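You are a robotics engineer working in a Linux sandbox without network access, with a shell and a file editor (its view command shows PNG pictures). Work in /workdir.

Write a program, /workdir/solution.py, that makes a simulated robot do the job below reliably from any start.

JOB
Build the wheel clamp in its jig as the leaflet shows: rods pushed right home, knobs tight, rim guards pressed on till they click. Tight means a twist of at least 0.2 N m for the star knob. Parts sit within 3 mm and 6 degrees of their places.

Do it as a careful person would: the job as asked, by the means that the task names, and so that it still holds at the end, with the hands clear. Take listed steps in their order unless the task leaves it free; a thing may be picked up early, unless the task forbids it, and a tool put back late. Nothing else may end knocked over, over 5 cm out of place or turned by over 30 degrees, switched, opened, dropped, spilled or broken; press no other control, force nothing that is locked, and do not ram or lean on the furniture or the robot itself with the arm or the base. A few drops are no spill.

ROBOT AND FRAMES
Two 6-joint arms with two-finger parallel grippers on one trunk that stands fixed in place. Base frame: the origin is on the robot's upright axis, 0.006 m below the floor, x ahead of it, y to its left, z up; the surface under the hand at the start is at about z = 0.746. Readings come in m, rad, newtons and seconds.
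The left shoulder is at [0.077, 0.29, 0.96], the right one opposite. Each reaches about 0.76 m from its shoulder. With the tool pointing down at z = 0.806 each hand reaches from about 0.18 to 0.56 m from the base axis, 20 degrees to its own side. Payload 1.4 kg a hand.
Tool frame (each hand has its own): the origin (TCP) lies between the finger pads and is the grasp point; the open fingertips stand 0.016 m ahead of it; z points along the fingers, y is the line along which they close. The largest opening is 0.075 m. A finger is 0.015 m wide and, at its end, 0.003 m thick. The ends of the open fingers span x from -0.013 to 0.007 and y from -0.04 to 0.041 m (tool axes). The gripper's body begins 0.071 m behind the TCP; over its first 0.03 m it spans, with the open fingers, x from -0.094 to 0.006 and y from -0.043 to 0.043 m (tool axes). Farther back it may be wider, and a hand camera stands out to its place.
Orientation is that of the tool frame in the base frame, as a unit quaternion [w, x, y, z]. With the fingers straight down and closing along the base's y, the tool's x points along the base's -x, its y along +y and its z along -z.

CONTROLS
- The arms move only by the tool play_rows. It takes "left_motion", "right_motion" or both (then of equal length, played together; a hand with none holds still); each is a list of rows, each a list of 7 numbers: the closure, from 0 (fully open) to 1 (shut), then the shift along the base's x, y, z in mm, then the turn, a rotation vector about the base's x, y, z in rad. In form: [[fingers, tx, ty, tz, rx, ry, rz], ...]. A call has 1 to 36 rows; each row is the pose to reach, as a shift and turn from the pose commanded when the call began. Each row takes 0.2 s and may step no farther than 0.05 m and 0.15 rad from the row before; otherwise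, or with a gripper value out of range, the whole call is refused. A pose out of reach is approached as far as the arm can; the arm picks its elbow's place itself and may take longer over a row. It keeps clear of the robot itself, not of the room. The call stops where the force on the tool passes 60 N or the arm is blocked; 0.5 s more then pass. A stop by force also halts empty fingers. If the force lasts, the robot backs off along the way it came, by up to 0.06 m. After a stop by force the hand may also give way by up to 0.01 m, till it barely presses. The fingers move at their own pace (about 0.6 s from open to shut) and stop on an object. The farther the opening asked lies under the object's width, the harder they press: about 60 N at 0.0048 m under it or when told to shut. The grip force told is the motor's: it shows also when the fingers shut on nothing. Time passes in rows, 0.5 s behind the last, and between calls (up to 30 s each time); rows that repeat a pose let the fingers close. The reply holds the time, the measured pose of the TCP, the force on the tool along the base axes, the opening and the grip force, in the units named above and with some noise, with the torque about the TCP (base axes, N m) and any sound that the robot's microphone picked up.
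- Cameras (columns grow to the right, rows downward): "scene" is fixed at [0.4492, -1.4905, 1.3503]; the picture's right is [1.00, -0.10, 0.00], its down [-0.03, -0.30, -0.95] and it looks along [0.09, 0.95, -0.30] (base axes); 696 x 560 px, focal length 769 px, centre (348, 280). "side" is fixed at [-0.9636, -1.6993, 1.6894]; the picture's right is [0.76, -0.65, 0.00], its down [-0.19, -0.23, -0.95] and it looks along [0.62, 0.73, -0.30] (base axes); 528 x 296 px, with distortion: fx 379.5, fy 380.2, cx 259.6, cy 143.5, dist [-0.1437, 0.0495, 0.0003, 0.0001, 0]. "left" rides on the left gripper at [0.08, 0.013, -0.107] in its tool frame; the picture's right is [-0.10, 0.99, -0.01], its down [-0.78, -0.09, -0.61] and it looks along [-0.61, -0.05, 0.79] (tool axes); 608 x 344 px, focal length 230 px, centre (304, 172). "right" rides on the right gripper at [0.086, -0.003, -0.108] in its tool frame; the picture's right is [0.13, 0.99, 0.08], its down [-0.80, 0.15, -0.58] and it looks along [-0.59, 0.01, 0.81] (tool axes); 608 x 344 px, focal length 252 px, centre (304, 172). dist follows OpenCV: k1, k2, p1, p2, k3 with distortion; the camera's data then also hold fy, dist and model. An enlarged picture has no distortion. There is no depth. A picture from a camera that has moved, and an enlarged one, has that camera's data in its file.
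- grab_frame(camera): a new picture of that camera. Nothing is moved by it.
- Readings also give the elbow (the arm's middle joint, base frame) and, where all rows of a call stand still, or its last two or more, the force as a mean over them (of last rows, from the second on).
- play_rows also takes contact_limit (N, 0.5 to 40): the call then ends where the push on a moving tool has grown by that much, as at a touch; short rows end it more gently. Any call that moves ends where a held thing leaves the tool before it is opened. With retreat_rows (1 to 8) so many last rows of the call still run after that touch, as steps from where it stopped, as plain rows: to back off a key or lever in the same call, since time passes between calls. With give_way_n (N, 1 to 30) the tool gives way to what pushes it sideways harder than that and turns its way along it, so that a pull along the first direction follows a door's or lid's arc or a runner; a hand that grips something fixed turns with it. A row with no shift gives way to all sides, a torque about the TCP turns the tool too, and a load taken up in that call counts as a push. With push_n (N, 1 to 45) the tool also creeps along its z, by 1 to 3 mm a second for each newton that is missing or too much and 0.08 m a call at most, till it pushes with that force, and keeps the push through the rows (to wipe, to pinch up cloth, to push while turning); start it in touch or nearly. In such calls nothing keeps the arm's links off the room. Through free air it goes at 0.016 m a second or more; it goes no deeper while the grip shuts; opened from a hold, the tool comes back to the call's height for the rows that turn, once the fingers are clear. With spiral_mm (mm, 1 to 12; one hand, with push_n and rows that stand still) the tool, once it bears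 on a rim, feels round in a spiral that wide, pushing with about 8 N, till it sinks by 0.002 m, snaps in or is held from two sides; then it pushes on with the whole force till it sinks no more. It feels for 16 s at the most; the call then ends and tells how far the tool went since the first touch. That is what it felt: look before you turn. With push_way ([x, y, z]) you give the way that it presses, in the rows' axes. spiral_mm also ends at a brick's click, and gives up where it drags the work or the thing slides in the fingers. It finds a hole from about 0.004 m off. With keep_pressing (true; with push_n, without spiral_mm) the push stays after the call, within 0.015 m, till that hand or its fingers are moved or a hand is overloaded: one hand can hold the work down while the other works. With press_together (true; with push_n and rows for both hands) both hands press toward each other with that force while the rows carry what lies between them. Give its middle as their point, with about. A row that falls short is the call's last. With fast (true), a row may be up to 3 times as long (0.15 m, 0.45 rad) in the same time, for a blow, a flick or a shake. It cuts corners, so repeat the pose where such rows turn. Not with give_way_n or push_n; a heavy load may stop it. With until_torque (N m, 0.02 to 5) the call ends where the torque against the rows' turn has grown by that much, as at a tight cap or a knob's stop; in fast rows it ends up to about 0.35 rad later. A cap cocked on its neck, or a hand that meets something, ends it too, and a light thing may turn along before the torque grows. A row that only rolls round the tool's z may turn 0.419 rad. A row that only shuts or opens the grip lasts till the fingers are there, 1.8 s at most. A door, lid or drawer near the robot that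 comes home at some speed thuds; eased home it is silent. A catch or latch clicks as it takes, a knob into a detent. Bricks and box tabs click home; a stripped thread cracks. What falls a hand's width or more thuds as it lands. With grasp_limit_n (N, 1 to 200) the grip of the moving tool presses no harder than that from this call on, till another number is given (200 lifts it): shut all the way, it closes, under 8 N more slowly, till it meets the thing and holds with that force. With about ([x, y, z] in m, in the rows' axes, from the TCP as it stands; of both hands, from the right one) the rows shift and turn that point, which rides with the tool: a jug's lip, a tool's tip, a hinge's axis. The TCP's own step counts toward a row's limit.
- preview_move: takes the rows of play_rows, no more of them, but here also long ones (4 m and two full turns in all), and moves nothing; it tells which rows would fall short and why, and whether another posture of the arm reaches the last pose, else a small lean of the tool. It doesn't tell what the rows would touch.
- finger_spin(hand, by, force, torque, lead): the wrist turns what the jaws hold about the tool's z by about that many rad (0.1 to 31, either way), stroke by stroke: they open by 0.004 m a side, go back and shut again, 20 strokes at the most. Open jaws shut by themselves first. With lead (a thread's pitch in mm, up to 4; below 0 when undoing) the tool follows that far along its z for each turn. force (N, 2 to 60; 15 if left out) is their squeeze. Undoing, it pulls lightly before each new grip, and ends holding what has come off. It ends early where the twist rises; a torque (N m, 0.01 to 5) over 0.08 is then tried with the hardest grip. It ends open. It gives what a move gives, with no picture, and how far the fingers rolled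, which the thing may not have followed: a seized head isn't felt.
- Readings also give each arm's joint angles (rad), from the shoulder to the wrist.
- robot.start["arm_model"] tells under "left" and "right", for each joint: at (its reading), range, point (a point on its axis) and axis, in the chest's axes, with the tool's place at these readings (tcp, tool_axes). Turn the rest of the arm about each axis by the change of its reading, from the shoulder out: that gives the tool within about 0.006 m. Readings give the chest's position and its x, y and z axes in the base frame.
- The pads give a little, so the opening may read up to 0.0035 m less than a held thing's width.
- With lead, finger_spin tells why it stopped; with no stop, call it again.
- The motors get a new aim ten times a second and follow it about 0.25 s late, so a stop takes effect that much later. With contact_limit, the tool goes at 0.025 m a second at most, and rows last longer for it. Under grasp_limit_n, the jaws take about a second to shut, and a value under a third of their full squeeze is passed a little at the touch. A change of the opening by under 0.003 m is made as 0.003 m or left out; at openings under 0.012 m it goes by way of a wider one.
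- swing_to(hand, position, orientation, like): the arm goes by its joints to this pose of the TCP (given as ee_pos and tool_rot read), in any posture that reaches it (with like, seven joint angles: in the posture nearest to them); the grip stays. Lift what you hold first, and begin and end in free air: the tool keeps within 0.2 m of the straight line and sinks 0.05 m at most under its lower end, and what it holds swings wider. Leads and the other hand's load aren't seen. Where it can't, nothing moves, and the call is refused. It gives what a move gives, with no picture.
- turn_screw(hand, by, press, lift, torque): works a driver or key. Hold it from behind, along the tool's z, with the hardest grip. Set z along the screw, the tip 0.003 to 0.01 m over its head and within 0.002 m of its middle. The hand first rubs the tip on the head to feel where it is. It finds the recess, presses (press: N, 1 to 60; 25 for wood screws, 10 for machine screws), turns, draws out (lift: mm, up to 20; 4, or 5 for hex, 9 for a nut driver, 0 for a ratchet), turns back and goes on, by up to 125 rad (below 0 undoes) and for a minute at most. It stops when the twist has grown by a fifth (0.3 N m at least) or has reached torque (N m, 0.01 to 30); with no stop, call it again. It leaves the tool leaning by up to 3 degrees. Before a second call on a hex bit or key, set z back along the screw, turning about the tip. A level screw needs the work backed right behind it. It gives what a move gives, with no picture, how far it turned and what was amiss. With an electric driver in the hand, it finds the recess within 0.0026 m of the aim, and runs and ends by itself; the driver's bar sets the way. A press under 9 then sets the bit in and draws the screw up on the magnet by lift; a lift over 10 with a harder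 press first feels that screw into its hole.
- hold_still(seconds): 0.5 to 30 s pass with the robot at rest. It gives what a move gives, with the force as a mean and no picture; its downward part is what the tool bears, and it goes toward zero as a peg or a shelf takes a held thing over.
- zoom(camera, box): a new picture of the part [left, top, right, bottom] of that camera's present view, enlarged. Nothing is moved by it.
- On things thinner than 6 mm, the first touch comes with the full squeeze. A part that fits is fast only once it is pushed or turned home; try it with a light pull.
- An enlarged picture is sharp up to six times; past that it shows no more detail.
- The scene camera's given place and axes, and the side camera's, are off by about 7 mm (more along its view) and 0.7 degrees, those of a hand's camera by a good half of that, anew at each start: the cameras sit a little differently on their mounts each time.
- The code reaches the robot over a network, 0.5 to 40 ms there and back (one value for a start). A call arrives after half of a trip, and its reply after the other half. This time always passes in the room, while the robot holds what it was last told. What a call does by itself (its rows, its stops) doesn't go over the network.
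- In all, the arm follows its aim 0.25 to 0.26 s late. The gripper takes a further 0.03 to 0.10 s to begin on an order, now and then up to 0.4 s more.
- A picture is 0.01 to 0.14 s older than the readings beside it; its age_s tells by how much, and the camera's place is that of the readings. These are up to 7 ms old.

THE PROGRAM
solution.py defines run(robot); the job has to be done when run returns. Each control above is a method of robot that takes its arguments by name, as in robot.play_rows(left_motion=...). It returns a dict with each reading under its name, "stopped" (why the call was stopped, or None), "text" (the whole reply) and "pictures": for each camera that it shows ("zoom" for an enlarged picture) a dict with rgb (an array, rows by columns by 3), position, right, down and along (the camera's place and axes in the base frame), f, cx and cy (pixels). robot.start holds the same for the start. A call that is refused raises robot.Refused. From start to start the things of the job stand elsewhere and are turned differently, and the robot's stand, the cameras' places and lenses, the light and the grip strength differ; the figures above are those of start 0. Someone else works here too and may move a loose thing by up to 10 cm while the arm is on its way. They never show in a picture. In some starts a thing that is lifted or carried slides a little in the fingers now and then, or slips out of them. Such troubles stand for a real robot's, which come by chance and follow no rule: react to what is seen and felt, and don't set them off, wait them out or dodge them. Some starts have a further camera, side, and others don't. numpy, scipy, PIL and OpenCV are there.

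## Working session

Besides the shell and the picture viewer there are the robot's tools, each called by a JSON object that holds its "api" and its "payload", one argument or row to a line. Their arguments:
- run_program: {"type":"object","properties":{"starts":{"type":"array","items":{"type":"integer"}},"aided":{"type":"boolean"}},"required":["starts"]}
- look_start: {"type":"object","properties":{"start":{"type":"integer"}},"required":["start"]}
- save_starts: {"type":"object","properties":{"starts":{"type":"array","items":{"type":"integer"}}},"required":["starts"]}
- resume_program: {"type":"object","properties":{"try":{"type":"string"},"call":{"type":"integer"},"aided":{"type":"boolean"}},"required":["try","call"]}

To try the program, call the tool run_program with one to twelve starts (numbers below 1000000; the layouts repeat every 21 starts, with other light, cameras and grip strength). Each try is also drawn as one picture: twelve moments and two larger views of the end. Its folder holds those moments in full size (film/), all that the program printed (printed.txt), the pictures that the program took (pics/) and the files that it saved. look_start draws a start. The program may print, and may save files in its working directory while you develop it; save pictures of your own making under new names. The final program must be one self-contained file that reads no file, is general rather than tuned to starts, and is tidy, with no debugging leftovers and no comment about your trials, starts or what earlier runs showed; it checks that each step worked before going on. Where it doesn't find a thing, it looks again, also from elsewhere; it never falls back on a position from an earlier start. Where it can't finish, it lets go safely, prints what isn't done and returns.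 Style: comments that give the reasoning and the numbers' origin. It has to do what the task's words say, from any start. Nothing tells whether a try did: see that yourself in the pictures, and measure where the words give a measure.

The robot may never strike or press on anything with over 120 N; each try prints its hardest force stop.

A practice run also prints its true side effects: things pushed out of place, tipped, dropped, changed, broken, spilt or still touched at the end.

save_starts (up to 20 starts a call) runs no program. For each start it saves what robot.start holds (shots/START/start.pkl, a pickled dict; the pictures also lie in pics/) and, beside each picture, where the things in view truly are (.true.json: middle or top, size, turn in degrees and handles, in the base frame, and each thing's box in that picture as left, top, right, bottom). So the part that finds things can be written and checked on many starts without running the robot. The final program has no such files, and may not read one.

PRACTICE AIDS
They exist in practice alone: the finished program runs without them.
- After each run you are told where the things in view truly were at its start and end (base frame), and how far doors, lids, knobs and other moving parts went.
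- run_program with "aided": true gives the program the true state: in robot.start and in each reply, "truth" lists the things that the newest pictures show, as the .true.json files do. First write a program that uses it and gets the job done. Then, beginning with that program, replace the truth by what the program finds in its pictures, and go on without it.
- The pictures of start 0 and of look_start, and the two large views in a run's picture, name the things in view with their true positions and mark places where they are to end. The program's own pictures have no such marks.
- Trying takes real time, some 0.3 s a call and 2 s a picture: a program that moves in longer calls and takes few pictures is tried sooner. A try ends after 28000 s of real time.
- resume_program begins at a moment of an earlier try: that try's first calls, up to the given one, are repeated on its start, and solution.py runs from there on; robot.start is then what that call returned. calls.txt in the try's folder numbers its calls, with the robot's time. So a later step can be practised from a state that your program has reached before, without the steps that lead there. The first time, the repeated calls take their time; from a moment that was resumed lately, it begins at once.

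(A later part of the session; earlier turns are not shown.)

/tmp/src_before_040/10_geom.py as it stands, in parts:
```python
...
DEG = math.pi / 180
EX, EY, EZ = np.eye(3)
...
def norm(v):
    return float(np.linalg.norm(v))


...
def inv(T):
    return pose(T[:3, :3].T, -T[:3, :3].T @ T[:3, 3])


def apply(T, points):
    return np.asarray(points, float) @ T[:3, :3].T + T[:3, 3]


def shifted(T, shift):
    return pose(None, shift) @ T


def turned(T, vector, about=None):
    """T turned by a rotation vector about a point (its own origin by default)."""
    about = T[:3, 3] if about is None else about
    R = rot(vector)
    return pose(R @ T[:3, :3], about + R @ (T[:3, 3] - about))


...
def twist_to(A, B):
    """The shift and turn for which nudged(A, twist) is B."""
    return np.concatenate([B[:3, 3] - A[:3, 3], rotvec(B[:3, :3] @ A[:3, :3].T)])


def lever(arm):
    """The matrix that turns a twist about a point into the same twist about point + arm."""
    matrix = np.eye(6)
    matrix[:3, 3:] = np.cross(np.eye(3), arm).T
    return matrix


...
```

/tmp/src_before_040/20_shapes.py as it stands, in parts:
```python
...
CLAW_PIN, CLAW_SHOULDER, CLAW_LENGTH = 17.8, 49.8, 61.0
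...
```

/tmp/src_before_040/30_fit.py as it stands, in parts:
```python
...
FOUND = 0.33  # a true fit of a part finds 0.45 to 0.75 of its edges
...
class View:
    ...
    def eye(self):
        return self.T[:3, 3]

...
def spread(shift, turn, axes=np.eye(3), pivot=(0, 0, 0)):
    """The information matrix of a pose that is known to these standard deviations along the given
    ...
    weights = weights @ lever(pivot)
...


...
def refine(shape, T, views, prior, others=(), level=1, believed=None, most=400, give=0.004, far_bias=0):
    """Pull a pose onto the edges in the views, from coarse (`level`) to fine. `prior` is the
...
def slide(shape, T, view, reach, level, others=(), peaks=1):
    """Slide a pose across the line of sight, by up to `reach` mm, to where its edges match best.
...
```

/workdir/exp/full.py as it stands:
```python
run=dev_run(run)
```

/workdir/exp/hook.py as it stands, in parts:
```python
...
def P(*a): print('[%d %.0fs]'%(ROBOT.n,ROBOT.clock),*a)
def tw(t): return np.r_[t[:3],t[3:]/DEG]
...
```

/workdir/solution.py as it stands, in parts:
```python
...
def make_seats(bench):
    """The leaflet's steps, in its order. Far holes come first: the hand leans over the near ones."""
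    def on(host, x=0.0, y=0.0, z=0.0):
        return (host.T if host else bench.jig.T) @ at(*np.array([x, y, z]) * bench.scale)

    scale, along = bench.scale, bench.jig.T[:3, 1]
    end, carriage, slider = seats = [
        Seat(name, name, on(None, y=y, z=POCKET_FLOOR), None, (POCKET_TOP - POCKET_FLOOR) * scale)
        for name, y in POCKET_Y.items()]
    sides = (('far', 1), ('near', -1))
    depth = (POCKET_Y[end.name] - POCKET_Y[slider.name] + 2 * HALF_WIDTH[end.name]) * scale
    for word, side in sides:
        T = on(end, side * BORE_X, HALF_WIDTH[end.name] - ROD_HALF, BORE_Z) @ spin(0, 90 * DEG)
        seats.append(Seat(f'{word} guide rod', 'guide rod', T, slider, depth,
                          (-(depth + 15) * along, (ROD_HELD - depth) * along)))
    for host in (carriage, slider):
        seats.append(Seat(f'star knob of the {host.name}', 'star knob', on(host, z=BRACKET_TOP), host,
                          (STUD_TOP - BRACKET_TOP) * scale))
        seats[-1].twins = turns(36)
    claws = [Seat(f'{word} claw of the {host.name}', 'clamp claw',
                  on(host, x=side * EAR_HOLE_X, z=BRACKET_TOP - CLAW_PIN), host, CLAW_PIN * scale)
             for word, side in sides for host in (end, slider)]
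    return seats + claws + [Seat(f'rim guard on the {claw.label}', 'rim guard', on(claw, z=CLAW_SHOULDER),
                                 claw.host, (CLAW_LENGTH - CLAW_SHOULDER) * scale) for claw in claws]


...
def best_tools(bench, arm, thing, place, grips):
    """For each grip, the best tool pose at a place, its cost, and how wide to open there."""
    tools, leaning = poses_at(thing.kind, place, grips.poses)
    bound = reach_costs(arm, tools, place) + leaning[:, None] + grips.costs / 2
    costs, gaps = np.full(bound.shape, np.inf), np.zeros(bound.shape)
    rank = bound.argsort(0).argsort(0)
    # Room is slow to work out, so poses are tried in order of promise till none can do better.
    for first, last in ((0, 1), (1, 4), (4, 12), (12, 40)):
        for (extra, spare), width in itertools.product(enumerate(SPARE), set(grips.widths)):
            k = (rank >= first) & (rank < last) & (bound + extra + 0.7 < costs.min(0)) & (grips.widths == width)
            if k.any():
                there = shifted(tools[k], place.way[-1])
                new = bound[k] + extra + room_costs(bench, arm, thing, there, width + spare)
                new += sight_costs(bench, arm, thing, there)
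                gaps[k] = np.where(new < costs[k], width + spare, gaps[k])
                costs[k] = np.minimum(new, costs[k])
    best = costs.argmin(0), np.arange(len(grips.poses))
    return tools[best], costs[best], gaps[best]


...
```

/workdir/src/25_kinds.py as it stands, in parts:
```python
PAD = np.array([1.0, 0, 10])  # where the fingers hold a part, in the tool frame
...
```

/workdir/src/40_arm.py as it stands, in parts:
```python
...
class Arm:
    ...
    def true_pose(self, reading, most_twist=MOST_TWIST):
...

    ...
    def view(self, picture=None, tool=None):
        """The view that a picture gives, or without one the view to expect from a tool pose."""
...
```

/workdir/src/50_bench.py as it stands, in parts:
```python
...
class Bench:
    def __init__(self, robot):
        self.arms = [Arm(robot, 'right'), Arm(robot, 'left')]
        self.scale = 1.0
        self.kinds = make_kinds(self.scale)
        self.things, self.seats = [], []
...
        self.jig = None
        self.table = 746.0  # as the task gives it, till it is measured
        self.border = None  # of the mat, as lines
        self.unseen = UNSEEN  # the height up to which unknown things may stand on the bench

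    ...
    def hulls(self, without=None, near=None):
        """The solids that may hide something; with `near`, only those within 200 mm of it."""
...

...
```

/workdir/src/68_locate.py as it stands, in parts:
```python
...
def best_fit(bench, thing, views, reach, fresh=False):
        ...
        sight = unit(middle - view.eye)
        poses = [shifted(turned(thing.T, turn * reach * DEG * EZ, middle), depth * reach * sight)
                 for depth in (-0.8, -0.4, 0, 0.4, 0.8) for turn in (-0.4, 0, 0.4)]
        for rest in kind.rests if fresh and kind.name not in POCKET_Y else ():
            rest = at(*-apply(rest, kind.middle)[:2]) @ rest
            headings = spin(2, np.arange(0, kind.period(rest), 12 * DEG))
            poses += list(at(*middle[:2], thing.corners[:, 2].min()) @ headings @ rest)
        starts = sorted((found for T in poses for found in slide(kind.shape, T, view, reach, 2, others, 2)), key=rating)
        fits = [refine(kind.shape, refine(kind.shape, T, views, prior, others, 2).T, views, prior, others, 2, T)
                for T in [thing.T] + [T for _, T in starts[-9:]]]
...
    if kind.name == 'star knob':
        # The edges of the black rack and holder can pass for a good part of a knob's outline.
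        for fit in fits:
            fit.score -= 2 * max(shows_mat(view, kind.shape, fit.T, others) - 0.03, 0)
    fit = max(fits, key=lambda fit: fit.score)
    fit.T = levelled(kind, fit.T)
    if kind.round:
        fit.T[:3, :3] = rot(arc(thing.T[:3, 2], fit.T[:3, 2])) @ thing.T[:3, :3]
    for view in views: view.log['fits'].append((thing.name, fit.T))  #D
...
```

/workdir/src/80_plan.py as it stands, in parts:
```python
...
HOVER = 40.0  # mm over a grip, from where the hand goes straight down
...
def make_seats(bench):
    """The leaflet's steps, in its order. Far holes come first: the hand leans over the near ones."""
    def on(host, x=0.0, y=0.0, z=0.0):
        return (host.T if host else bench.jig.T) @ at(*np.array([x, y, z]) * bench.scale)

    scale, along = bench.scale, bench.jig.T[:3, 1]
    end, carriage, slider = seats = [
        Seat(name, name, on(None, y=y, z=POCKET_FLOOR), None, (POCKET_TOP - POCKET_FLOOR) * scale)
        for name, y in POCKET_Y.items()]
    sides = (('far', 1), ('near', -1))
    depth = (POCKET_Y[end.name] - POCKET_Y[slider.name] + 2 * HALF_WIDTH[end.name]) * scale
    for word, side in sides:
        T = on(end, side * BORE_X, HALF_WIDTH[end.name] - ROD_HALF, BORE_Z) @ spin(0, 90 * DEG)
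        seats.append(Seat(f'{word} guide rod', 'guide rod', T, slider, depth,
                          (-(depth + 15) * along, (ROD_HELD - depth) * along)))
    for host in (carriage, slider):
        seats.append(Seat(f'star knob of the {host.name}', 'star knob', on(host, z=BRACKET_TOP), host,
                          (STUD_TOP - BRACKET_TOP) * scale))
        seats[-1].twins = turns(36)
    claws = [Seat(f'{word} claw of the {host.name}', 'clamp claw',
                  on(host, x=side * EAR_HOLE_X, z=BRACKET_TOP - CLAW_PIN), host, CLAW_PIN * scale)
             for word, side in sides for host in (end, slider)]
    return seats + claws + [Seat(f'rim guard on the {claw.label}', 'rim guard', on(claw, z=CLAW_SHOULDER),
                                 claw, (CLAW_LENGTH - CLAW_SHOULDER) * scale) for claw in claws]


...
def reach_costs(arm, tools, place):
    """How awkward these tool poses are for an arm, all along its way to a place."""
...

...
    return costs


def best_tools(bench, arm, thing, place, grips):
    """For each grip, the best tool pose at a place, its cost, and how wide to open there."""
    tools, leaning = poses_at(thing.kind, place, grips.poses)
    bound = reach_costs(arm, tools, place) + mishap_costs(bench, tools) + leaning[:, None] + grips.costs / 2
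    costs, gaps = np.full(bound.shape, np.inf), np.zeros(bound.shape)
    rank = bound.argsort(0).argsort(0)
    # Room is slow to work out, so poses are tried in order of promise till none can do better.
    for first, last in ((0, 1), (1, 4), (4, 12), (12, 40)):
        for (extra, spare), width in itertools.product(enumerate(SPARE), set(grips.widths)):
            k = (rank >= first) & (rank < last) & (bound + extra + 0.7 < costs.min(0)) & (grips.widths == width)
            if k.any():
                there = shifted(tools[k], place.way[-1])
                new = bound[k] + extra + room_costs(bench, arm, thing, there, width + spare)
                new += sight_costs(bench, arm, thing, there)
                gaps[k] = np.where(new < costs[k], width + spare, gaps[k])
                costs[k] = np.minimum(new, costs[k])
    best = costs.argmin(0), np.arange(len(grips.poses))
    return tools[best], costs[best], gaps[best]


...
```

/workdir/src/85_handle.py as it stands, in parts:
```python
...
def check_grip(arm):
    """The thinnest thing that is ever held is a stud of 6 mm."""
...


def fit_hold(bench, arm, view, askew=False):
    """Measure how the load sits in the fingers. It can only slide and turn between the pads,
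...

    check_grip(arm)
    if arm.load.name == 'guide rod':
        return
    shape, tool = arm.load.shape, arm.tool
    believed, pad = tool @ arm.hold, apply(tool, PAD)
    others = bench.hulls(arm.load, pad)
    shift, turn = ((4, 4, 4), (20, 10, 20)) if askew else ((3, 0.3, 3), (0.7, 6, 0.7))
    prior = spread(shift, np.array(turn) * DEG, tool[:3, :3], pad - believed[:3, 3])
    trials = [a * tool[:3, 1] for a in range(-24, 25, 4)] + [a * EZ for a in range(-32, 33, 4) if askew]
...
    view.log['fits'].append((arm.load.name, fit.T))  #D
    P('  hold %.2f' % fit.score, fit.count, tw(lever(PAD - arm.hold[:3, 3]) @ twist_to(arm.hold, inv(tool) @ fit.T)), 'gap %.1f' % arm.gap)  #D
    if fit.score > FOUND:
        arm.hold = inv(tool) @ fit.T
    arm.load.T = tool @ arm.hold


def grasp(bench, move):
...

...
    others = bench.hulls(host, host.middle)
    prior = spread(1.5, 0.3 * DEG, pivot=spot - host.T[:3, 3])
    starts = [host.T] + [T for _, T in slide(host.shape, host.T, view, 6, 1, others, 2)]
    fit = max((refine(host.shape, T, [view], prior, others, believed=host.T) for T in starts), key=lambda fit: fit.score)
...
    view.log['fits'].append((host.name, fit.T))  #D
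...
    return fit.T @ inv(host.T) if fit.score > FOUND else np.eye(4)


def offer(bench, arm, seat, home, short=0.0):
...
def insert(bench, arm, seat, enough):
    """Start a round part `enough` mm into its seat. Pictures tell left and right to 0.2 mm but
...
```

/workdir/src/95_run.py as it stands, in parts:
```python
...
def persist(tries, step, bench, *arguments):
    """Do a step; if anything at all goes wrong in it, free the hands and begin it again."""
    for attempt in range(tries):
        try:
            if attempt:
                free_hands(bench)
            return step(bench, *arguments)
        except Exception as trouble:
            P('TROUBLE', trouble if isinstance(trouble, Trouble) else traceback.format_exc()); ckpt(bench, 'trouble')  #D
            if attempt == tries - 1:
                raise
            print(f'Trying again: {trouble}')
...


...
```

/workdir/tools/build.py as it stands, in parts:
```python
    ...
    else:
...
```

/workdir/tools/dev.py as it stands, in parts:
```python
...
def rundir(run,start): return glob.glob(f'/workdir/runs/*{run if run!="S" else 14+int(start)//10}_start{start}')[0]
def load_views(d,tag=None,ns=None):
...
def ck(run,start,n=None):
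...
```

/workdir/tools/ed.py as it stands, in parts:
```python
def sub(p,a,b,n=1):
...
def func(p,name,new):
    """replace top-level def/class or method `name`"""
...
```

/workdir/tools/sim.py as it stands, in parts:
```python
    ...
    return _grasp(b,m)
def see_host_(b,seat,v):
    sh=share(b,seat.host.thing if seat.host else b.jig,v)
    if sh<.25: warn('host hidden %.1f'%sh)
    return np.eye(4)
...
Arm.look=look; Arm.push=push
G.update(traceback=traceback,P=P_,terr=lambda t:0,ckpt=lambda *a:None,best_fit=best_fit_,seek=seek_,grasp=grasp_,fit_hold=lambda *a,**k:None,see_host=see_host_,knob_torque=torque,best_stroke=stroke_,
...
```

```bash
cd /workdir && cat > /tmp/e1.py <<'E'
import sys; sys.path.insert(0,'tools')
from ed import *
sub('68_','''        fits = [refine(kind.shape, refine(kind.shape, T, views, prior, others, 2).T, views, prior, others, 2, T)
                for T in [thing.T] + [T for _, T in starts[-9:]]]
''','''        fits = [refine(kind.shape, refine(kind.shape, T, views, prior, others, 2).T, views, prior, others, 2, T)
                for T in [thing.T] + [T for _, T in starts[-9:]]]
        # The coarse stage can mistake one ring of a round part for the next, so one fit skips it.
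        fits.append(refine(kind.shape, thing.T, views, prior, others))
''')
func('85_','fit_hold','''
def fit_hold(bench, arm, view, askew=False):
    """Measure how the load sits in the fingers. It can only slide and turn between the pads,
    unless it was taken askew. It seldom does, so a fit that has it so must be clearly the better one."""
    def fit_near(guess):
        starts = [found for trial in trials for found in slide(shape, turned(guess, trial * DEG, pad), view, 10, 2, others)]
        starts = [(guess, 0), (guess, 2)] + [(T, 2) for _, T in sorted(starts, key=rating)[-3:]]
        return max((refine(shape, T, [view], prior, others, level, guess, far_bias=2.5) for T, level in starts),
                   key=lambda fit: fit.score - 0.02 * min(np.abs(apply(fit.T - guess, shape.corners)).max(), 4))

    check_grip(arm)
    if arm.load.name == 'guide rod':
        return
    shape, tool = arm.load.shape, arm.tool
    believed, pad = tool @ arm.hold, apply(tool, PAD)
    others = bench.hulls(arm.load, pad)
    shift, turn = ((4, 4, 4), (20, 10, 20)) if askew else ((3, 0.3, 3), (0.7, 6, 0.7))
    prior = spread(shift, np.array(turn) * DEG, tool[:3, :3], pad - believed[:3, 3])
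    trials = [a * tool[:3, 1] for a in range(-24, 25, 4)] + [a * EZ for a in range(-32, 33, 4) if askew]
    fit = fit_near(believed)
    if fit.score < 1.2 * FOUND:
        sunk = max((fit_near(shifted(believed, -drop * EZ)) for drop in (6, 12, 18)), key=lambda fit: fit.score)
        fit = sunk if sunk.score > fit.score + 0.1 else fit
    view.log['fits'].append((arm.load.name, fit.T))  #D
    P('  hold %.2f' % fit.score, fit.count, tw(lever(PAD - arm.hold[:3, 3]) @ twist_to(arm.hold, inv(tool) @ fit.T)), 'gap %.1f' % arm.gap)  #D
    if fit.score > FOUND:
        arm.hold = inv(tool) @ fit.T
    arm.load.T = tool @ arm.hold
''')
func('85_','see_host','''
def see_host(bench, seat, view, host=None):
    """How the thing that takes this seat's part appears shifted in a view, as a transform. Where a
    guard covers its claw's tip, or leaves few of its edges in sight, the claw's bracket serves."""
    host, spot = host or (seat.host.thing if seat.host else bench.jig), seat.T[:3, 3]
    others = bench.hulls(host, host.middle)
    prior = spread(1.5, 0.3 * DEG, pivot=spot - host.T[:3, 3])
    starts = [host.T] + [T for _, T in slide(host.shape, host.T, view, 6, 1, others, 2)]
    fit = max((refine(host.shape, T, [view], prior, others, believed=host.T) for T in starts), key=lambda fit: fit.score)
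    if host.name == 'clamp claw' and (seat.thing or fit.count < 60 or fit.score < FOUND):
        return see_host(bench, seat, view, host.seat.host.thing)
    view.log['fits'].append((host.name, fit.T))  #D
    P('  host %.2f' % fit.score, fit.count, tw(lever(spot - host.T[:3, 3]) @ twist_to(host.T, fit.T)), host.name[:5])  #D
    return fit.T @ inv(host.T) if fit.score > FOUND else np.eye(4)
''')
sub('80_','claw.host, (CLAW_LENGTH','claw, (CLAW_LENGTH')
sub('80_','''def best_tools(''','''def mishap_costs(bench, tools):
    """A cost for those poses that are like one in which a step went wrong, so that it is tried otherwise."""
    costs = np.zeros(tools.shape[:-2])
    for T in bench.mishaps:
        near = np.linalg.norm((tools - T)[..., :3, 3] / (30, 30, 2 * HOVER), axis=-1) < 1
        costs += 3 * (near & (np.abs(tools - T)[..., :3, :3].max((-1, -2)) < 12 * DEG))
    return costs


def best_tools(''')
sub('80_','bound = reach_costs(arm, tools, place) + leaning','bound = reach_costs(arm, tools, place) + mishap_costs(bench, tools) + leaning')
sub('50_','''        self.things, self.seats = [], []
''','''        self.things, self.seats = [], []
        self.mishaps = []  # where the hands were when something went wrong
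''')
sub('95_','''            print(f'Trying again: {trouble}')
''','''            print(f'Trying again: {trouble}')
            bench.mishaps += [arm.tool for arm in bench.arms]
''')
E
python3 /tmp/e1.py; grep -n "see_host\|fit_hold\|best_fit" tools/sim.py; tools/lg 040 16 0 400 'hold|TROUBLE|CKPT|move' | head -40
```

```text
41:def best_fit_(b,t,views,reach,fresh=False):
66:def see_host_(b,seat,v):
77:G.update(traceback=traceback,P=P_,terr=lambda t:0,ckpt=lambda *a:None,best_fit=best_fit_,seek=seek_,grasp=grasp_,fit_hold=lambda *a,**k:None,see_host=see_host_,knob_torque=torque,best_stroke=stroke_,
[135] CKPT stock
[135] move rim guard [317. -345. 747.] right 0.8 10 ROUGH
[145] hold 0.76 203 [0.14 -0.07 0.69 -0.18 0.04 -1.27] gap 15.4
[147] hold 0.65 202 [-0.11 0.01 0.22 -0.12 -0.61 -0.06] gap 15.4
[157] move rim guard [314. -394. 745.] right 4.8 12 ROUGH
[167] hold 0.55 261 [2.25 2.33 -1.5 8.58 3.68 16.77] gap 21.2
[169] hold 0.62 260 [-0.07 0.02 0.15 -0.05 -0.27 -0.7 ] gap 21.2
[175] move star knob [751. -388. 743.] right 9.9 53 45 to [640. -360. 729.]
[189] hold 0.55 197 [-0.66 -0.03 -0.96 -1.12 0.07 0.87] gap 29.9
[191] hold 0.62 193 [-0.04 -0.09 0.12 -0.18 0.7 -0.12] gap 29.9
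[201] CKPT early
[201] move end bracket [690. 273. 743.] left 9.1 40 40 to [499. 350. 729.]
[215] hold 0.20 227 [7.11 0.07 3.6 -0.92 -7.5 0.81] gap 32.5
[217] hold 0.32 230 [7.58 -0.23 6.05 0.62 -5.79 -0.33] gap 32.5
[219] TROUBLE the left hand has met something
[223] hold 0.32 218 [5.72 -0.15 -1.29 0.71 8.21 -0.56] gap 32.5
[226] hold 0.25 220 [6.44 0.13 3.53 -0.12 -6.54 -0.04] gap 32.5
[238] move end bracket [502. 332. 743.] left 6.8 0 0 to [501. 350. 729.]
[248] hold 0.54 225 [-0.36 -0.12 -1.07 0.01 0.6 -0.21] gap 33.3
[250] hold 0.59 225 [-0.27 0.05 -0.1 -0.36 0.1 0.01] gap 33.3
[258] move end bracket [500. 348. 743.] left 3.7 10 10 to end bracket
[270] hold 0.45 227 [0.11 -0.02 -2.13 -0.22 -0.1 -0.02] gap 33.3
[272] hold 0.47 229 [0.54 0. -0.18 -0.15 -0.21 0.02] gap 33.3
[273] hold 0.47 229 [0.01 -0.01 -0.03 0.01 0.02 -0.01] gap 33.3
[275] hold 0.47 228 [0.09 0.01 -0.22 0.28 0.11 -0.02] gap 33.3
[277] hold 0.45 229 [-0.02 0.02 0.09 -0.21 -0.06 0.02] gap 33.3
[288] CKPT end bracket
[288] move head carriage [400. 267. 750.] left 5.2 30 30 to head carriage
[302] hold 0.52 346 [-0.44 -0.05 0.32 -0.2 0.28 -0.08] gap 50.2
[304] hold 0.50 345 [0.08 0.1 0.02 0.01 0.11 -0.08] gap 50.2
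[305] hold 0.49 346 [-0.07 -0.01 0.12 0.09 -0.08 0.03] gap 50.2
[307] hold 0.51 346 [0.01 -0.06 -0.03 0.02 0.05 0.06] gap 50.2
[309] hold 0.51 345 [0. 0.04 -0.06 -0.11 -0.02 -0.06] gap 50.2
[318] CKPT head carriage
[318] move sliding bracket [568. 173. 750.] left 10.7 50 50 to sliding bracket
[329] hold 0.51 236 [-0. -0.01 -0.46 -0.17 -0.13 0.15] gap 33.1
[331] hold 0.51 236 [0.05 -0.03 0.02 -0.05 0.05 0.12] gap 33.1
[332] hold 0.49 236 [-0.01 0.03 0.04 0.03 0.02 -0.11] gap 33.1
[334] hold 0.51 236 [0.04 -0.06 -0.12 0.04 -0.03 0.06] gap 33.1
[336] hold 0.54 237 [-0.34 0.15 0.17 -0.28 -0.23 0.05] gap 33.1
```

```bash
cd /workdir && cat > /tmp/t2.py <<'E'
import sys; sys.path.insert(0,'/workdir/tools')
from dev import *
import dev
d=rundir('040',16); b=ck('040',16,201); V=load_views(d,ns=range(205,227))
print([v.n for v in V])
v0=[v for v in V if v.n<215][-1]; arm=b.arms[1]; th=[t for t in b.things if t.name=='end bracket'][0]
arm.load=th; arm.hold=inv(arm.true_pose(v0.log['reading']))@v0.log['fits'][0][1]
for v in V:
    if v.n>=215:
        arm.reading=v.log['reading']; arm.gap=v.log['gap']; t=time.time(); fit_hold(b,arm,v); print(v.n,time.time()-t)
dev.terr=lambda t:0
E
export OMP_NUM_THREADS=1; python3 /tmp/t2.py; sed -n 1,200p tools/sim.py
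```

```text
[208, 210, 215, 217, 223, 226]
  hold 0.64 223 [13.06 -0.85  8.52 -0.08 -0.24  0.68] gap 32.5
215 0.18125367164611816
  hold 0.57 225 [ 0.06 -0.07 -0.15  0.01 -0.22  0.07] gap 32.5
217 0.05185818672180176
  hold 0.54 226 [-0.31  0.1  -0.21  0.64  1.09 -0.66] gap 32.5
223 0.05074334144592285
  hold 0.61 225 [-0.65  0.02  0.4   0.05 -0.61 -0.01] gap 32.5
226 0.04844522476196289
#!/usr/bin/env python3
# sim.py [-v] seeds...: the whole job on a stand-in robot with ideal sight. seed<100: layout as found; else things are moved at random
import sys,traceback; sys.path.insert(0,'/workdir/tools')
import dev; from dev import *
G=dev.__dict__; V='-v' in sys.argv; OUT=[]
class Refused(Exception): pass
class Fake:
    def __init__(s,b): s.b=b; s.cmd={a.side:a.aim.copy() for a in b.arms}; s.gap={a.side:a.gap for a in b.arms}; s.t=0; s.n=0
    def play_rows(s,**k):
        b=s.b; arm=next(a for a in b.arms if a.side+'_motion' in k); rows=np.array(k[arm.side+'_motion']); c=s.cmd[arm.side]
        Ts=np.array([c]+[nudged(c,r[1:]) for r in rows]); s.t+=.5+.2*len(rows); s.n+=1
        for A,B in zip(Ts,Ts[1:]):
            t=twist_to(A,B)
            if norm(t[:3])>50 or norm(t[3:])>.15: raise Refused('step')
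        own=arm.own_room(arm.posture(Ts)).min()
        if own<0: warn('own %.0f'%own)
        gap=75*(1-rows[-1,0])
        if gap<1: gap=max(s.gap[arm.side]-12*(s.gap[arm.side]!=getattr(s,'shut',0)),8); s.shut=gap
        tools=arm.true_pose(Ts[1:]); balls=hand_balls(gap,arm.mount); pad=apply(tools[-1],PAD)
        for t in b.but(arm.load):
            if min(t.distance(np.array([pad,apply(tools[0],PAD)]),20))>12:
                cl=b.clearance(tools,balls,[t],False).min()
                if cl<0: warn('hit %s %.0f'%(t.name,cl))
        s.cmd[arm.side]=Ts[-1]; s.gap[arm.side]=gap; x,y,z,w=Rotation.from_matrix(Ts[-1][:3,:3]).as_quat(); p=arm.side
        return {p+'_tool_rot':[w,x,y,z],p+'_ee_pos':Ts[-1][:3,3]/1000,p+'_finger_gap':gap/1000,p+'_force':[0,0,0],p+'_ft_torque':[0,0,0]}
def where(): return '>'.join(f.name for f in traceback.extract_stack() if '/src/' in f.filename and f.name not in('persist','build_in','play','follow','bring','<genexpr>','perform'))
def warn(m):
    m='!%s@%s'%(m,where())
    if m not in OUT[-3:]: OUT.append(m)
    if V: print(m)
def P_(*a):
    if V and not str(a[0]).startswith(' '): print(*a)
    if a[0]=='move': OUT.append('%s%s%s%s'%(a[1].split()[-1][:2],a[3][0].upper(),a[4].split('.')[0],'+' if not isinstance(a[-1],str) else '~' if a[-1]=='ROUGH' else '')+(str(a[2][:2]) if float(a[4])>25 else ''))
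    if a[0]=='TROUBLE' and 'gone from' not in str(a[1]): OUT.append('!T<%s>'%str(a[1])[-150:])
    if a[0]=='shove' and float(a[2])>12: OUT.append('shove'+a[2])
def look(self,points=None,margin=0):
    v=self.view(); v.log=dict(fits=[]); v.f*=3; v.centre=v.centre*3; v.size=v.size*3; return v
def share(b,t,v,T=None):
    T=t.T if T is None else T
    n=len(edge_samples(t.shape,T,v,b.hulls(t,t.middle),200)[0]); return n/max(len(edge_samples(t.shape,T,v,(),200)[0]),1)
def best_fit_(b,t,views,reach,fresh=False):
    if hasattr(t,'gone'): return Fit(t.T)
    sh=min(share(b,t,v) for v in views)
    if sh<.45: warn('hidden %s %.2f'%(t.name,sh))
    return Fit(t.T,.6*(sh>.25),2)
def seek_(b,kind,near=None):
    t=next(t for t in ALL if t not in b.things and t.name==kind.name); b.unseen=UNSEEN
    look_round(b,circle(150)+[*t.middle[:2],b.table],3)
    t.T=t.__dict__.pop('gone',t.T); t.lost=False; t.seat=None
    if not inspect(b,t): warn('not inspected')
    b.things.append(t); b.unseen=0
def scatter(b,t,rng,far=100,drop=False):
    for _ in range(200):
        T=t.T
        if drop and t.name not in POCKET_Y and t.name!='guide rod': T=at(*t.middle[:2],b.table)@spin(2,rng.uniform(0,7))@t.kind.rests[rng.integers(len(t.kind.rests))]
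        T=shifted(turned(T,rng.uniform(-.3,.3)*EZ),np.r_[unit(rng.normal(size=2))*far*rng.uniform(.3,1),b.table-apply(T,t.shape.corners)[:,2].min()])
        h=next(o for o in b.things if o.name=='holder'); loc=apply(inv(h.T),apply(T,t.shape.corners))
        if (np.abs(loc[:,:2])<[46,106]).all(): T=shifted(T,7.4*b.scale*EZ)
        m=apply(T,t.kind.middle); r=min(norm((m-a.base[:3,3])[:2]) for a in b.arms); r0=min(norm((t.middle-a.base[:3,3])[:2]) for a in b.arms)
        if r<max(690,r0) and b.on_mat(apply(T,t.shape.corners)).min()>3 and b.clearance(shifted(T,2*EZ)[None],t.kind.balls(),b.but(t),False)[0]>1.5 and all(o.distance(apply(T,t.shape.corners)+z*EZ,30).min()>6 for o in b.but(t) if o.loose or o.name=='leaflet' for z in (0,40,80)): return T
    return t.T
_grasp=grasp
def grasp_(b,m):
    if RNG and m.thing.loose and RNG.random()<.06: m.thing.gone=scatter(b,m.thing,RNG,drop=RNG.random()<.5); OUT.append('(moved)')
    return _grasp(b,m)
def see_host_(b,seat,v):
    sh=share(b,seat.host.thing if seat.host else b.jig,v)
    if sh<.25: warn('host hidden %.1f'%sh)
    return np.eye(4)
def push(self,T,force,*a,**k):
    self.clicked=True
    if force[2]==-5.5: self.shift(-1.5*EZ)
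def torque(arm,seat): seat.k=getattr(seat,'k',0)+1; return 1.0*(seat.k>9)
_stroke=best_stroke
def stroke_(b,seat): a,t=_stroke(b,seat); OUT.append('{%d}'%len(t)); return a,t
Arm.look=look; Arm.push=push
G.update(traceback=traceback,P=P_,terr=lambda t:0,ckpt=lambda *a:None,best_fit=best_fit_,seek=seek_,grasp=grasp_,fit_hold=lambda *a,**k:None,see_host=see_host_,knob_torque=torque,best_stroke=stroke_,
  seen_rise=lambda *a:-1,right_way_round=lambda *a:True,fit_rod=lambda sh,T,*a:Fit(T,.6,2),print=lambda *a:None)
def make(seed):
    global RNG,ALL
    b=state(seed%20 if seed%20!=18 else 8); b.unseen=0; RNG=np.random.default_rng(seed) if seed>=100 else None
    for t in b.things:
        if t.name in('holder','rack'): t.T=at(*t.T[:2,3],b.table)@spin(2,heading(t.T[:3,0]))
        if t.loose: t.T=grounded(b,t.kind,t.T,t.middle+EZ)
    if RNG:
        o=state(RNG.integers(20))
        for a,c in zip(b.arms,o.arms): a.errors,a.told_mount=c.errors,c.told_mount
        for t in b.things:
            if t.loose and RNG.random()<.6: t.T=scatter(b,t,RNG,drop=t.name=='rim guard')
    R=Fake(b); ALL=list(b.things)
    for a in b.arms: a.robot=R
    return b
if __name__=='__main__':
  for seed in [int(a) for a in sys.argv[1:] if a[0]!='-']:
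    OUT.clear(); t0=time.time(); b=make(seed); res='ok'
    try:
        with contextlib.suppress(Trouble): persist(8,fetch_early,b,[])
        for seat in b.seats: OUT.append('|'); persist(3,build_in,b,seat)
    except Exception as e:
        res='FAIL'
        if not isinstance(e,Trouble): traceback.print_exc()
        pickle.dump(dict(table=b.table,scale=b.scale,border=b.border,unseen=0,things=[(t.name,t.T,t.seat and b.seats.index(t.seat)) for t in b.things],arms=[dict(errors=a.errors,told_mount=a.told_mount,aim=a.aim,opening=a.opening,hold=a.hold,load=a.load and b.things.index(a.load)) for a in b.arms]),open(f'/tmp/fail{seed}.pkl','wb'))
    bad=[o for o in OUT if o[0]=='!' or '[' in o or o.startswith('shove') or o[0]=='{' and int(o[1:-1])<14]
    print(seed,res,'%.0fs/%.0fs'%(time.time()-t0,b.arms[0].robot.t),' '.join(OUT if '-a' in sys.argv else dict.fromkeys(bad)),flush=True)
```

```bash
cd /workdir && export OMP_NUM_THREADS=1; nproc; free -m; (timeout 500 python3 tools/sim.py 0 9 & timeout 500 python3 tools/sim.py 11 121; wait); python3 tools/build.py exp/hook.py exp/full.py; wc solution.py
```

```text
1
               total        used        free      shared  buff/cache   available
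Mem:            3984         366        3511          13         351        3618
Swap:              0           0           0
0 ok 43s/734s 
11 ok 71s/756s !hit rack -1@put_down>lower>shift
9 ok 46s/765s 
121 FAIL 96s/639s 
3035 lines
  3035  19968 154255 solution.py
```

{"api": "run_program", "payload": {
  "starts": [3,7,9,11,12,13,18,19],
  "aided": true
}}

```text
start 3: the program ran to its end; ended at 1883 s after 1232 calls; force stops 0; side effects: none; picture: runs/043_start3/film.png
truly, at the start (base frame, m): end bracket middle [0.612, 0.43, 0.765], turned 52.0 degrees; head carriage middle [0.437, 0.345, 0.772], turned -149.0 degrees; sliding bracket middle [0.6, 0.256, 0.772], turned 50.0 degrees; guide rod middle [0.316, 0.05, 0.756], turned 176.0 degrees; guide rod middle [0.402, 0.046, 0.765], turned -96.0 degrees; clamp claw middle [0.59, -0.262, 0.781], turned -141.0 degrees; clamp claw middle [0.473, -0.201, 0.781], turned -112.0 degrees; clamp claw middle [0.654, -0.119, 0.781], turned -106.0 degrees; clamp claw middle [0.489, -0.424, 0.781], turned -81.0 degrees; star knob middle [0.666, -0.065, 0.764], turned -10.0 degrees; star knob middle [0.475, -0.257, 0.764], turned 3.0 degrees; rim guard middle [0.309, -0.146, 0.759], turned 172.0 degrees; rim guard middle [0.327, -0.289, 0.768], turned -102.0 degrees; rim guard middle [0.308, -0.385, 0.768], turned -52.0 degrees; rim guard middle [0.429, -0.501, 0.759], turned -145.0 degrees
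truly, at the end (base frame, m): end bracket middle [0.542, 0.178, 0.798], turned -93.0 degrees; head carriage middle [0.535, 0.05, 0.805], turned -94.0 degrees; sliding bracket middle [0.527, -0.076, 0.805], turned 87.0 degrees; guide rod middle [0.495, 0.031, 0.797], turned 177.0 degrees; guide rod middle [0.572, 0.026, 0.797], turned -3.0 degrees; clamp claw middle [0.603, -0.081, 0.826], turned -141.0 degrees; clamp claw middle [0.618, 0.173, 0.826], turned -63.0 degrees; clamp claw middle [0.451, -0.072, 0.826], turned -116.0 degrees; clamp claw middle [0.467, 0.181, 0.826], turned 22.0 degrees; star knob middle [0.535, 0.05, 0.829], turned -59.0 degrees; star knob middle [0.527, -0.076, 0.829], turned -38.0 degrees; rim guard middle [0.451, -0.072, 0.858], turned -154.0 degrees; rim guard middle [0.618, 0.173, 0.858], turned -103.0 degrees; rim guard middle [0.603, -0.081, 0.858], turned -66.0 degrees; rim guard middle [0.467, 0.181, 0.858], turned -100.0 degrees

start 7: the program ran to its end; ended at 1791 s after 1173 calls; force stops 0; side effects: none; picture: runs/043_start7/film.png
truly, at the start (base frame, m): end bracket middle [0.582, 0.305, 0.746], turned -35.0 degrees; head carriage middle [0.273, 0.255, 0.753], turned -16.0 degrees; sliding bracket middle [0.413, 0.311, 0.753], turned -124.0 degrees; guide rod middle [0.296, -0.057, 0.751], turned -176.0 degrees; guide rod middle [0.378, -0.088, 0.737], turned -177.0 degrees; clamp claw middle [0.518, -0.403, 0.763], turned 116.0 degrees; clamp claw middle [0.483, -0.468, 0.763], turned 171.0 degrees; clamp claw middle [0.625, -0.152, 0.763], turned 33.0 degrees; clamp claw middle [0.254, -0.19, 0.763], turned -53.0 degrees; star knob middle [0.546, -0.24, 0.746], turned 65.0 degrees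; star knob middle [0.602, -0.294, 0.746], turned -46.0 degrees; rim guard middle [0.265, -0.276, 0.74], turned 158.0 degrees; rim guard middle [0.314, -0.281, 0.74], turned -94.0 degrees; rim guard middle [0.34, -0.479, 0.75], turned -99.0 degrees; rim guard middle [0.421, -0.552, 0.74], turned 39.0 degrees
truly, at the end (base frame, m): end bracket middle [0.477, 0.089, 0.779], turned -86.0 degrees; head carriage middle [0.486, -0.039, 0.786], turned -86.0 degrees; sliding bracket middle [0.495, -0.166, 0.786], turned -86.0 degrees; guide rod middle [0.527, -0.06, 0.779], turned 4.0 degrees; guide rod middle [0.449, -0.064, 0.779], turned 4.0 degrees; clamp claw middle [0.553, 0.093, 0.807], turned 28.0 degrees; clamp claw middle [0.571, -0.161, 0.807], turned 174.0 degrees; clamp claw middle [0.42, -0.171, 0.807], turned -170.0 degrees; clamp claw middle [0.401, 0.082, 0.807], turned -49.0 degrees; star knob middle [0.486, -0.039, 0.81], turned -83.0 degrees; star knob middle [0.495, -0.166, 0.81], turned 127.0 degrees; rim guard middle [0.42, -0.171, 0.839], turned 133.0 degrees; rim guard middle [0.571, -0.161, 0.839], turned -98.0 degrees; rim guard middle [0.401, 0.082, 0.839], turned -149.0 degrees

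start 9: the program ran to its end; ended at 1841 s after 1155 calls; force stops 0; side effects: none; picture: runs/043_start9/film.png
truly, at the start (base frame, m): end bracket middle [0.624, 0.384, 0.757], turned 62.0 degrees; head carriage middle [0.375, 0.269, 0.764], turned -45.0 degrees; sliding bracket middle [0.658, 0.209, 0.764], turned -167.0 degrees; guide rod middle [0.315, -0.003, 0.748], turned 180.0 degrees; guide rod middle [0.394, 0.004, 0.762], turned -180.0 degrees; clamp claw middle [0.629, -0.297, 0.773], turned -30.0 degrees; clamp claw middle [0.468, -0.34, 0.773], turned 4.0 degrees; clamp claw middle [0.478, -0.209, 0.773], turned 84.0 degrees; clamp claw middle [0.462, -0.395, 0.773], turned 66.0 degrees; star knob middle [0.679, -0.206, 0.757], turned -110.0 degrees; star knob middle [0.532, -0.257, 0.757], turned -139.0 degrees; rim guard middle [0.426, -0.212, 0.751], turned -86.0 degrees; rim guard middle [0.352, -0.373, 0.758], turned 72.0 degrees; rim guard middle [0.317, -0.46, 0.751], turned -79.0 degrees; rim guard middle [0.46, -0.544, 0.751], turned -19.0 degrees
truly, at the end (base frame, m): end bracket middle [0.537, 0.136, 0.79], turned -90.0 degrees; head carriage middle [0.537, 0.009, 0.797], turned -90.0 degrees; sliding bracket middle [0.537, -0.116, 0.797], turned -90.0 degrees; guide rod middle [0.498, -0.013, 0.789], turned 0.0 degrees; guide rod middle [0.576, -0.013, 0.789], turned -180.0 degrees; clamp claw middle [0.612, -0.116, 0.818], turned -29.0 degrees; clamp claw middle [0.461, 0.135, 0.818], turned 52.0 degrees; clamp claw middle [0.612, 0.134, 0.818], turned 122.0 degrees; clamp claw middle [0.462, -0.116, 0.818], turned 70.0 degrees; star knob middle [0.537, -0.116, 0.82], turned 17.0 degrees; star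 knob middle [0.537, 0.009, 0.82], turned -58.0 degrees; rim guard middle [0.612, -0.116, 0.849], turned -97.0 degrees; rim guard middle [0.462, -0.116, 0.849], turned 148.0 degrees; rim guard middle [0.612, 0.134, 0.849], turned 91.0 degrees

start 11: the program ran to its end; ended at 2427 s after 1584 calls; force stops 0; side effects: none; picture: runs/043_start11/film.png
truly, at the start (base frame, m): end bracket middle [0.734, 0.126, 0.757], turned 102.0 degrees; head carriage middle [0.46, 0.256, 0.764], turned -33.0 degrees; sliding bracket middle [0.736, 0.271, 0.764], turned -108.0 degrees; guide rod middle [0.351, -0.042, 0.748], turned -4.0 degrees; guide rod middle [0.428, -0.056, 0.762], turned -5.0 degrees; clamp claw middle [0.432, -0.281, 0.773], turned -167.0 degrees; clamp claw middle [0.463, -0.092, 0.773], turned 165.0 degrees; clamp claw middle [0.5, -0.329, 0.773], turned 21.0 degrees; clamp claw middle [0.364, -0.249, 0.773], turned -175.0 degrees; star knob middle [0.597, -0.385, 0.757], turned 7.0 degrees; star knob middle [0.547, -0.558, 0.757], turned -85.0 degrees; rim guard middle [0.336, -0.291, 0.751], turned 119.0 degrees; rim guard middle [0.367, -0.413, 0.759], turned 111.0 degrees; rim guard middle [0.36, -0.476, 0.759], turned -157.0 degrees; rim guard middle [0.316, -0.56, 0.751], turned 155.0 degrees
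truly, at the end (base frame, m): end bracket middle [0.605, 0.061, 0.796], turned -95.0 degrees; head carriage middle [0.591, -0.066, 0.8], turned -95.0 degrees; sliding bracket middle [0.577, -0.189, 0.799], turned -96.0 degrees; guide rod middle [0.551, -0.084, 0.792], turned 162.0 degrees; guide rod middle [0.627, -0.088, 0.795], turned -5.0 degrees; clamp claw middle [0.502, -0.182, 0.815], turned -167.0 degrees; clamp claw middle [0.678, 0.052, 0.823], turned 174.0 degrees; clamp claw middle [0.649, -0.197, 0.825], turned 10.0 degrees; clamp claw middle [0.53, 0.066, 0.823], turned 175.0 degrees; star knob middle [0.59, -0.066, 0.824], turned 20.0 degrees; star knob middle [0.576, -0.189, 0.823], turned -115.0 degrees; rim guard middle [0.336, -0.291, 0.751], turned 119.0 degrees; rim guard middle [0.474, -0.019, 0.751], turned 39.0 degrees; rim guard middle [0.678, 0.051, 0.855], turned 134.0 degrees; rim guard middle [0.316, -0.56, 0.751], turned 155.0 degrees

start 12: the program ran to its end; ended at 1669 s after 1132 calls; force stops 0; side effects: none; picture: runs/043_start12/film.png
truly, at the start (base frame, m): end bracket middle [0.345, 0.506, 0.746], turned -114.0 degrees; head carriage middle [0.242, 0.305, 0.753], turned -21.0 degrees; sliding bracket middle [0.443, 0.295, 0.753], turned -112.0 degrees; guide rod middle [0.26, 0.036, 0.751], turned 7.0 degrees; guide rod middle [0.308, 0.041, 0.751], turned 7.0 degrees; clamp claw middle [0.475, -0.341, 0.763], turned 96.0 degrees; clamp claw middle [0.497, -0.144, 0.763], turned 16.0 degrees; clamp claw middle [0.533, -0.313, 0.763], turned 29.0 degrees; clamp claw middle [0.427, -0.407, 0.763], turned 1.0 degrees; star knob middle [0.594, -0.286, 0.746], turned -27.0 degrees; star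 knob middle [0.727, -0.286, 0.746], turned -81.0 degrees; rim guard middle [0.381, -0.165, 0.74], turned -106.0 degrees; rim guard middle [0.3, -0.349, 0.75], turned -101.0 degrees; rim guard middle [0.268, -0.329, 0.74], turned -148.0 degrees; rim guard middle [0.352, -0.515, 0.74], turned 73.0 degrees; leaflet middle [0.729, 0.042, 0.863], turned -82.0 degrees
truly, at the end (base frame, m): end bracket middle [0.434, 0.189, 0.779], turned -84.0 degrees; head carriage middle [0.449, 0.063, 0.786], turned -84.0 degrees; sliding bracket middle [0.463, -0.062, 0.786], turned -83.0 degrees; guide rod middle [0.413, 0.037, 0.778], turned 7.0 degrees; guide rod middle [0.49, 0.046, 0.778], turned 7.0 degrees; clamp claw middle [0.509, 0.196, 0.807], turned -162.0 degrees; clamp claw middle [0.538, -0.053, 0.807], turned 150.0 degrees; clamp claw middle [0.36, 0.179, 0.807], turned 64.0 degrees; clamp claw middle [0.388, -0.071, 0.807], turned 12.0 degrees; star knob middle [0.449, 0.063, 0.809], turned 118.0 degrees; star knob middle [0.463, -0.062, 0.809], turned -147.0 degrees; rim guard middle [0.36, 0.179, 0.838], turned 97.0 degrees; rim guard middle [0.538, -0.053, 0.838], turned -62.0 degrees; rim guard middle [0.388, -0.071, 0.838], turned 100.0 degrees; rim guard middle [0.509, 0.196, 0.838], turned 178.0 degrees

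start 13: the program ran to its end; ended at 2029 s after 1224 calls; force stops 0; side effects: none; picture: runs/043_start13/film.png
truly, at the start (base frame, m): end bracket middle [0.521, 0.319, 0.756], turned 36.0 degrees; head carriage middle [0.32, 0.354, 0.763], turned 36.0 degrees; sliding bracket middle [0.354, 0.492, 0.763], turned 62.0 degrees; guide rod middle [0.213, 0.057, 0.748], turned 2.0 degrees; guide rod middle [0.327, -0.015, 0.748], turned -5.0 degrees; clamp claw middle [0.357, -0.242, 0.772], turned -123.0 degrees; clamp claw middle [0.572, 0.014, 0.772], turned -96.0 degrees; clamp claw middle [0.41, -0.197, 0.772], turned 11.0 degrees; clamp claw middle [0.422, -0.306, 0.772], turned -64.0 degrees; star knob middle [0.507, -0.132, 0.756], turned 17.0 degrees; star knob middle [0.524, -0.21, 0.756], turned -17.0 degrees; rim guard middle [0.276, -0.155, 0.75], turned 26.0 degrees; rim guard middle [0.252, -0.253, 0.759], turned -107.0 degrees; rim guard middle [0.237, -0.364, 0.758], turned 168.0 degrees; rim guard middle [0.286, -0.478, 0.75], turned 40.0 degrees
truly, at the end (base frame, m): end bracket middle [0.433, 0.177, 0.788], turned -91.0 degrees; head carriage middle [0.43, 0.055, 0.794], turned 89.0 degrees; sliding bracket middle [0.428, -0.067, 0.794], turned 89.0 degrees; guide rod middle [0.187, 0.056, 0.748], turned 1.0 degrees; guide rod middle [0.467, 0.033, 0.787], turned 179.0 degrees; clamp claw middle [0.357, -0.242, 0.772], turned -123.0 degrees; clamp claw middle [0.572, 0.014, 0.772], turned -96.0 degrees; clamp claw middle [0.41, -0.197, 0.772], turned 11.0 degrees; clamp claw middle [0.422, -0.306, 0.772], turned -64.0 degrees; star knob middle [0.507, -0.132, 0.756], turned 17.0 degrees; star knob middle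 [0.524, -0.21, 0.756], turned -17.0 degrees; rim guard middle [0.276, -0.155, 0.75], turned 26.0 degrees; rim guard middle [0.273, -0.1, 0.752], turned -107.0 degrees; rim guard middle [0.563, -0.339, 0.75], turned 133.0 degrees; rim guard middle [0.286, -0.478, 0.75], turned 40.0 degrees

start 18: the program ran to its end; ended at 1727 s after 1134 calls; force stops 0; side effects: none; picture: runs/043_start18/film.png
truly, at the start (base frame, m): end bracket middle [0.443, 0.393, 0.75], turned 95.0 degrees; head carriage middle [0.513, 0.478, 0.757], turned -76.0 degrees; sliding bracket middle [0.346, 0.637, 0.757], turned -108.0 degrees; guide rod middle [0.315, 0.187, 0.755], turned -174.0 degrees; guide rod middle [0.363, 0.192, 0.755], turned -174.0 degrees; clamp claw middle [0.566, -0.223, 0.766], turned 54.0 degrees; clamp claw middle [0.593, -0.023, 0.766], turned 107.0 degrees; clamp claw middle [0.494, -0.163, 0.766], turned 26.0 degrees; clamp claw middle [0.705, -0.102, 0.766], turned 38.0 degrees; star knob middle [0.361, -0.121, 0.757], turned -49.0 degrees; star knob middle [0.62, -0.131, 0.749], turned 8.0 degrees; rim guard middle [0.395, 0.004, 0.744], turned 102.0 degrees; rim guard middle [0.631, 0.106, 0.746], turned -106.0 degrees; rim guard middle [0.319, -0.196, 0.744], turned 128.0 degrees; rim guard middle [0.35, -0.238, 0.751], turned -41.0 degrees
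truly, at the end (base frame, m): end bracket middle [0.492, 0.336, 0.783], turned -84.0 degrees; head carriage middle [0.504, 0.211, 0.789], turned -84.0 degrees; sliding bracket middle [0.517, 0.087, 0.789], turned -84.0 degrees; guide rod middle [0.545, 0.193, 0.782], turned 6.0 degrees; guide rod middle [0.468, 0.186, 0.782], turned -174.0 degrees; clamp claw middle [0.592, 0.094, 0.81], turned 27.0 degrees; clamp claw middle [0.566, 0.342, 0.81], turned -34.0 degrees; clamp claw middle [0.418, 0.327, 0.81], turned 37.0 degrees; clamp claw middle [0.442, 0.079, 0.81], turned 43.0 degrees; star knob middle [0.504, 0.211, 0.813], turned 155.0 degrees; star knob middle [0.517, 0.087, 0.813], turned 155.0 degrees; rim guard middle [0.418, 0.327, 0.841], turned 116.0 degrees; rim guard middle [0.566, 0.342, 0.841], turned -162.0 degrees; rim guard middle [0.592, 0.094, 0.841], turned 106.0 degrees; rim guard middle [0.442, 0.079, 0.841], turned -116.0 degrees

start 19: the program ran to its end; ended at 1805 s after 1184 calls; force stops 0; side effects: none; picture: runs/043_start19/film.png
truly, at the start (base frame, m): end bracket middle [0.491, 0.375, 0.747], turned -74.0 degrees; head carriage middle [0.416, 0.209, 0.754], turned -1.0 degrees; sliding bracket middle [0.625, 0.173, 0.754], turned 59.0 degrees; guide rod middle [0.29, -0.043, 0.739], turned 172.0 degrees; guide rod middle [0.397, -0.058, 0.739], turned 172.0 degrees; clamp claw middle [0.613, -0.222, 0.763], turned -162.0 degrees; clamp claw middle [0.326, -0.228, 0.763], turned -1.0 degrees; clamp claw middle [0.508, -0.321, 0.763], turned -60.0 degrees; clamp claw middle [0.438, -0.481, 0.763], turned -55.0 degrees; star knob middle [0.6, -0.311, 0.747], turned -151.0 degrees; star knob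 middle [0.729, -0.408, 0.747], turned 2.0 degrees; rim guard middle [0.268, -0.256, 0.741], turned -22.0 degrees; rim guard middle [0.305, -0.371, 0.749], turned 58.0 degrees; rim guard middle [0.243, -0.477, 0.741], turned 169.0 degrees; rim guard middle [0.344, -0.586, 0.741], turned 145.0 degrees
truly, at the end (base frame, m): end bracket middle [0.522, 0.035, 0.779], turned -96.0 degrees; head carriage middle [0.509, -0.087, 0.785], turned 83.0 degrees; sliding bracket middle [0.496, -0.207, 0.785], turned -96.0 degrees; guide rod middle [0.47, -0.103, 0.778], turned 174.0 degrees; guide rod middle [0.544, -0.112, 0.778], turned 174.0 degrees; clamp claw middle [0.424, -0.199, 0.805], turned -155.0 degrees; clamp claw middle [0.451, 0.041, 0.805], turned 79.0 degrees; clamp claw middle [0.568, -0.215, 0.805], turned 50.0 degrees; clamp claw middle [0.594, 0.026, 0.805], turned -81.0 degrees; star knob middle [0.509, -0.087, 0.808], turned 44.0 degrees; star knob middle [0.496, -0.207, 0.808], turned 163.0 degrees; rim guard middle [0.568, -0.215, 0.836], turned 156.0 degrees; rim guard middle [0.424, -0.199, 0.836], turned -112.0 degrees; rim guard middle [0.451, 0.041, 0.836], turned -171.0 degrees; rim guard middle [0.594, 0.026, 0.836], turned 135.0 degrees
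```

```bash
cd /workdir; tools/sm 043 | cut -c1-260
```

```text
== 3: 15/15 done; last ('1230', '1875', 'rim guard on the near claw of the sliding bracket') end ('1232', '1883') missed 2 again 0 stir 0 snap 4 thud 0 moves 20
     216 a head carriage is gone from its place
== 7: 15/15 done; last ('1172', '1784', 'rim guard on the near claw of the sliding bracket') end ('1173', '1791') missed 1 again 0 stir 0 snap 4 thud 0 moves 23
     137 a end bracket is gone from its place
== 9: 15/15 done; last ('1153', '1833', 'rim guard on the near claw of the sliding bracket') end ('1155', '1841') missed 0 again 0 stir 0 snap 4 thud 0 moves 22
     195 the left arm did not get there (stopped in row 7 (left hand): the held thing left the tool; the commanded pose is now the measured one)
== 11: 11/15 done; last ('1067', '1638', 'near claw of the sliding bracket') end ('1584', '2427') missed 0 again 0 stir 0 snap 0 thud 0 moves 21
     1080 the rim guard cannot be put down as it is held+ | 1167 the left arm did not get there (stopped in row 4 (left hand): the arm was blocked; the commanded pose is now the measured one) | 1317 a rim guard was not found++
== 12: 15/15 done; last ('1131', '1663', 'rim guard on the near claw of the sliding bracket') end ('1132', '1669') missed 2 again 0 stir 0 snap 4 thud 0 moves 21
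== 13: 4/15 done; last ('362', '585', 'far guide rod') end ('1224', '2029') missed 0 again 0 stir 0 snap 0 thud 0 moves 10
     410 a guide rod did not follow the fingers+ | 780 a guide rod was not found+++
== 18: 15/15 done; last ('1132', '1720', 'rim guard on the near claw of the sliding bracket') end ('1134', '1727') missed 1 again 0 stir 0 snap 4 thud 0 moves 24
     447 a star knob is gone from its place+
== 19: 15/15 done; last ('1183', '1799', 'rim guard on the near claw of the sliding bracket') end ('1184', '1805') missed 3 again 0 stir 0 snap 4 thud 0 moves 24
     136 a rim guard is gone from its place
```

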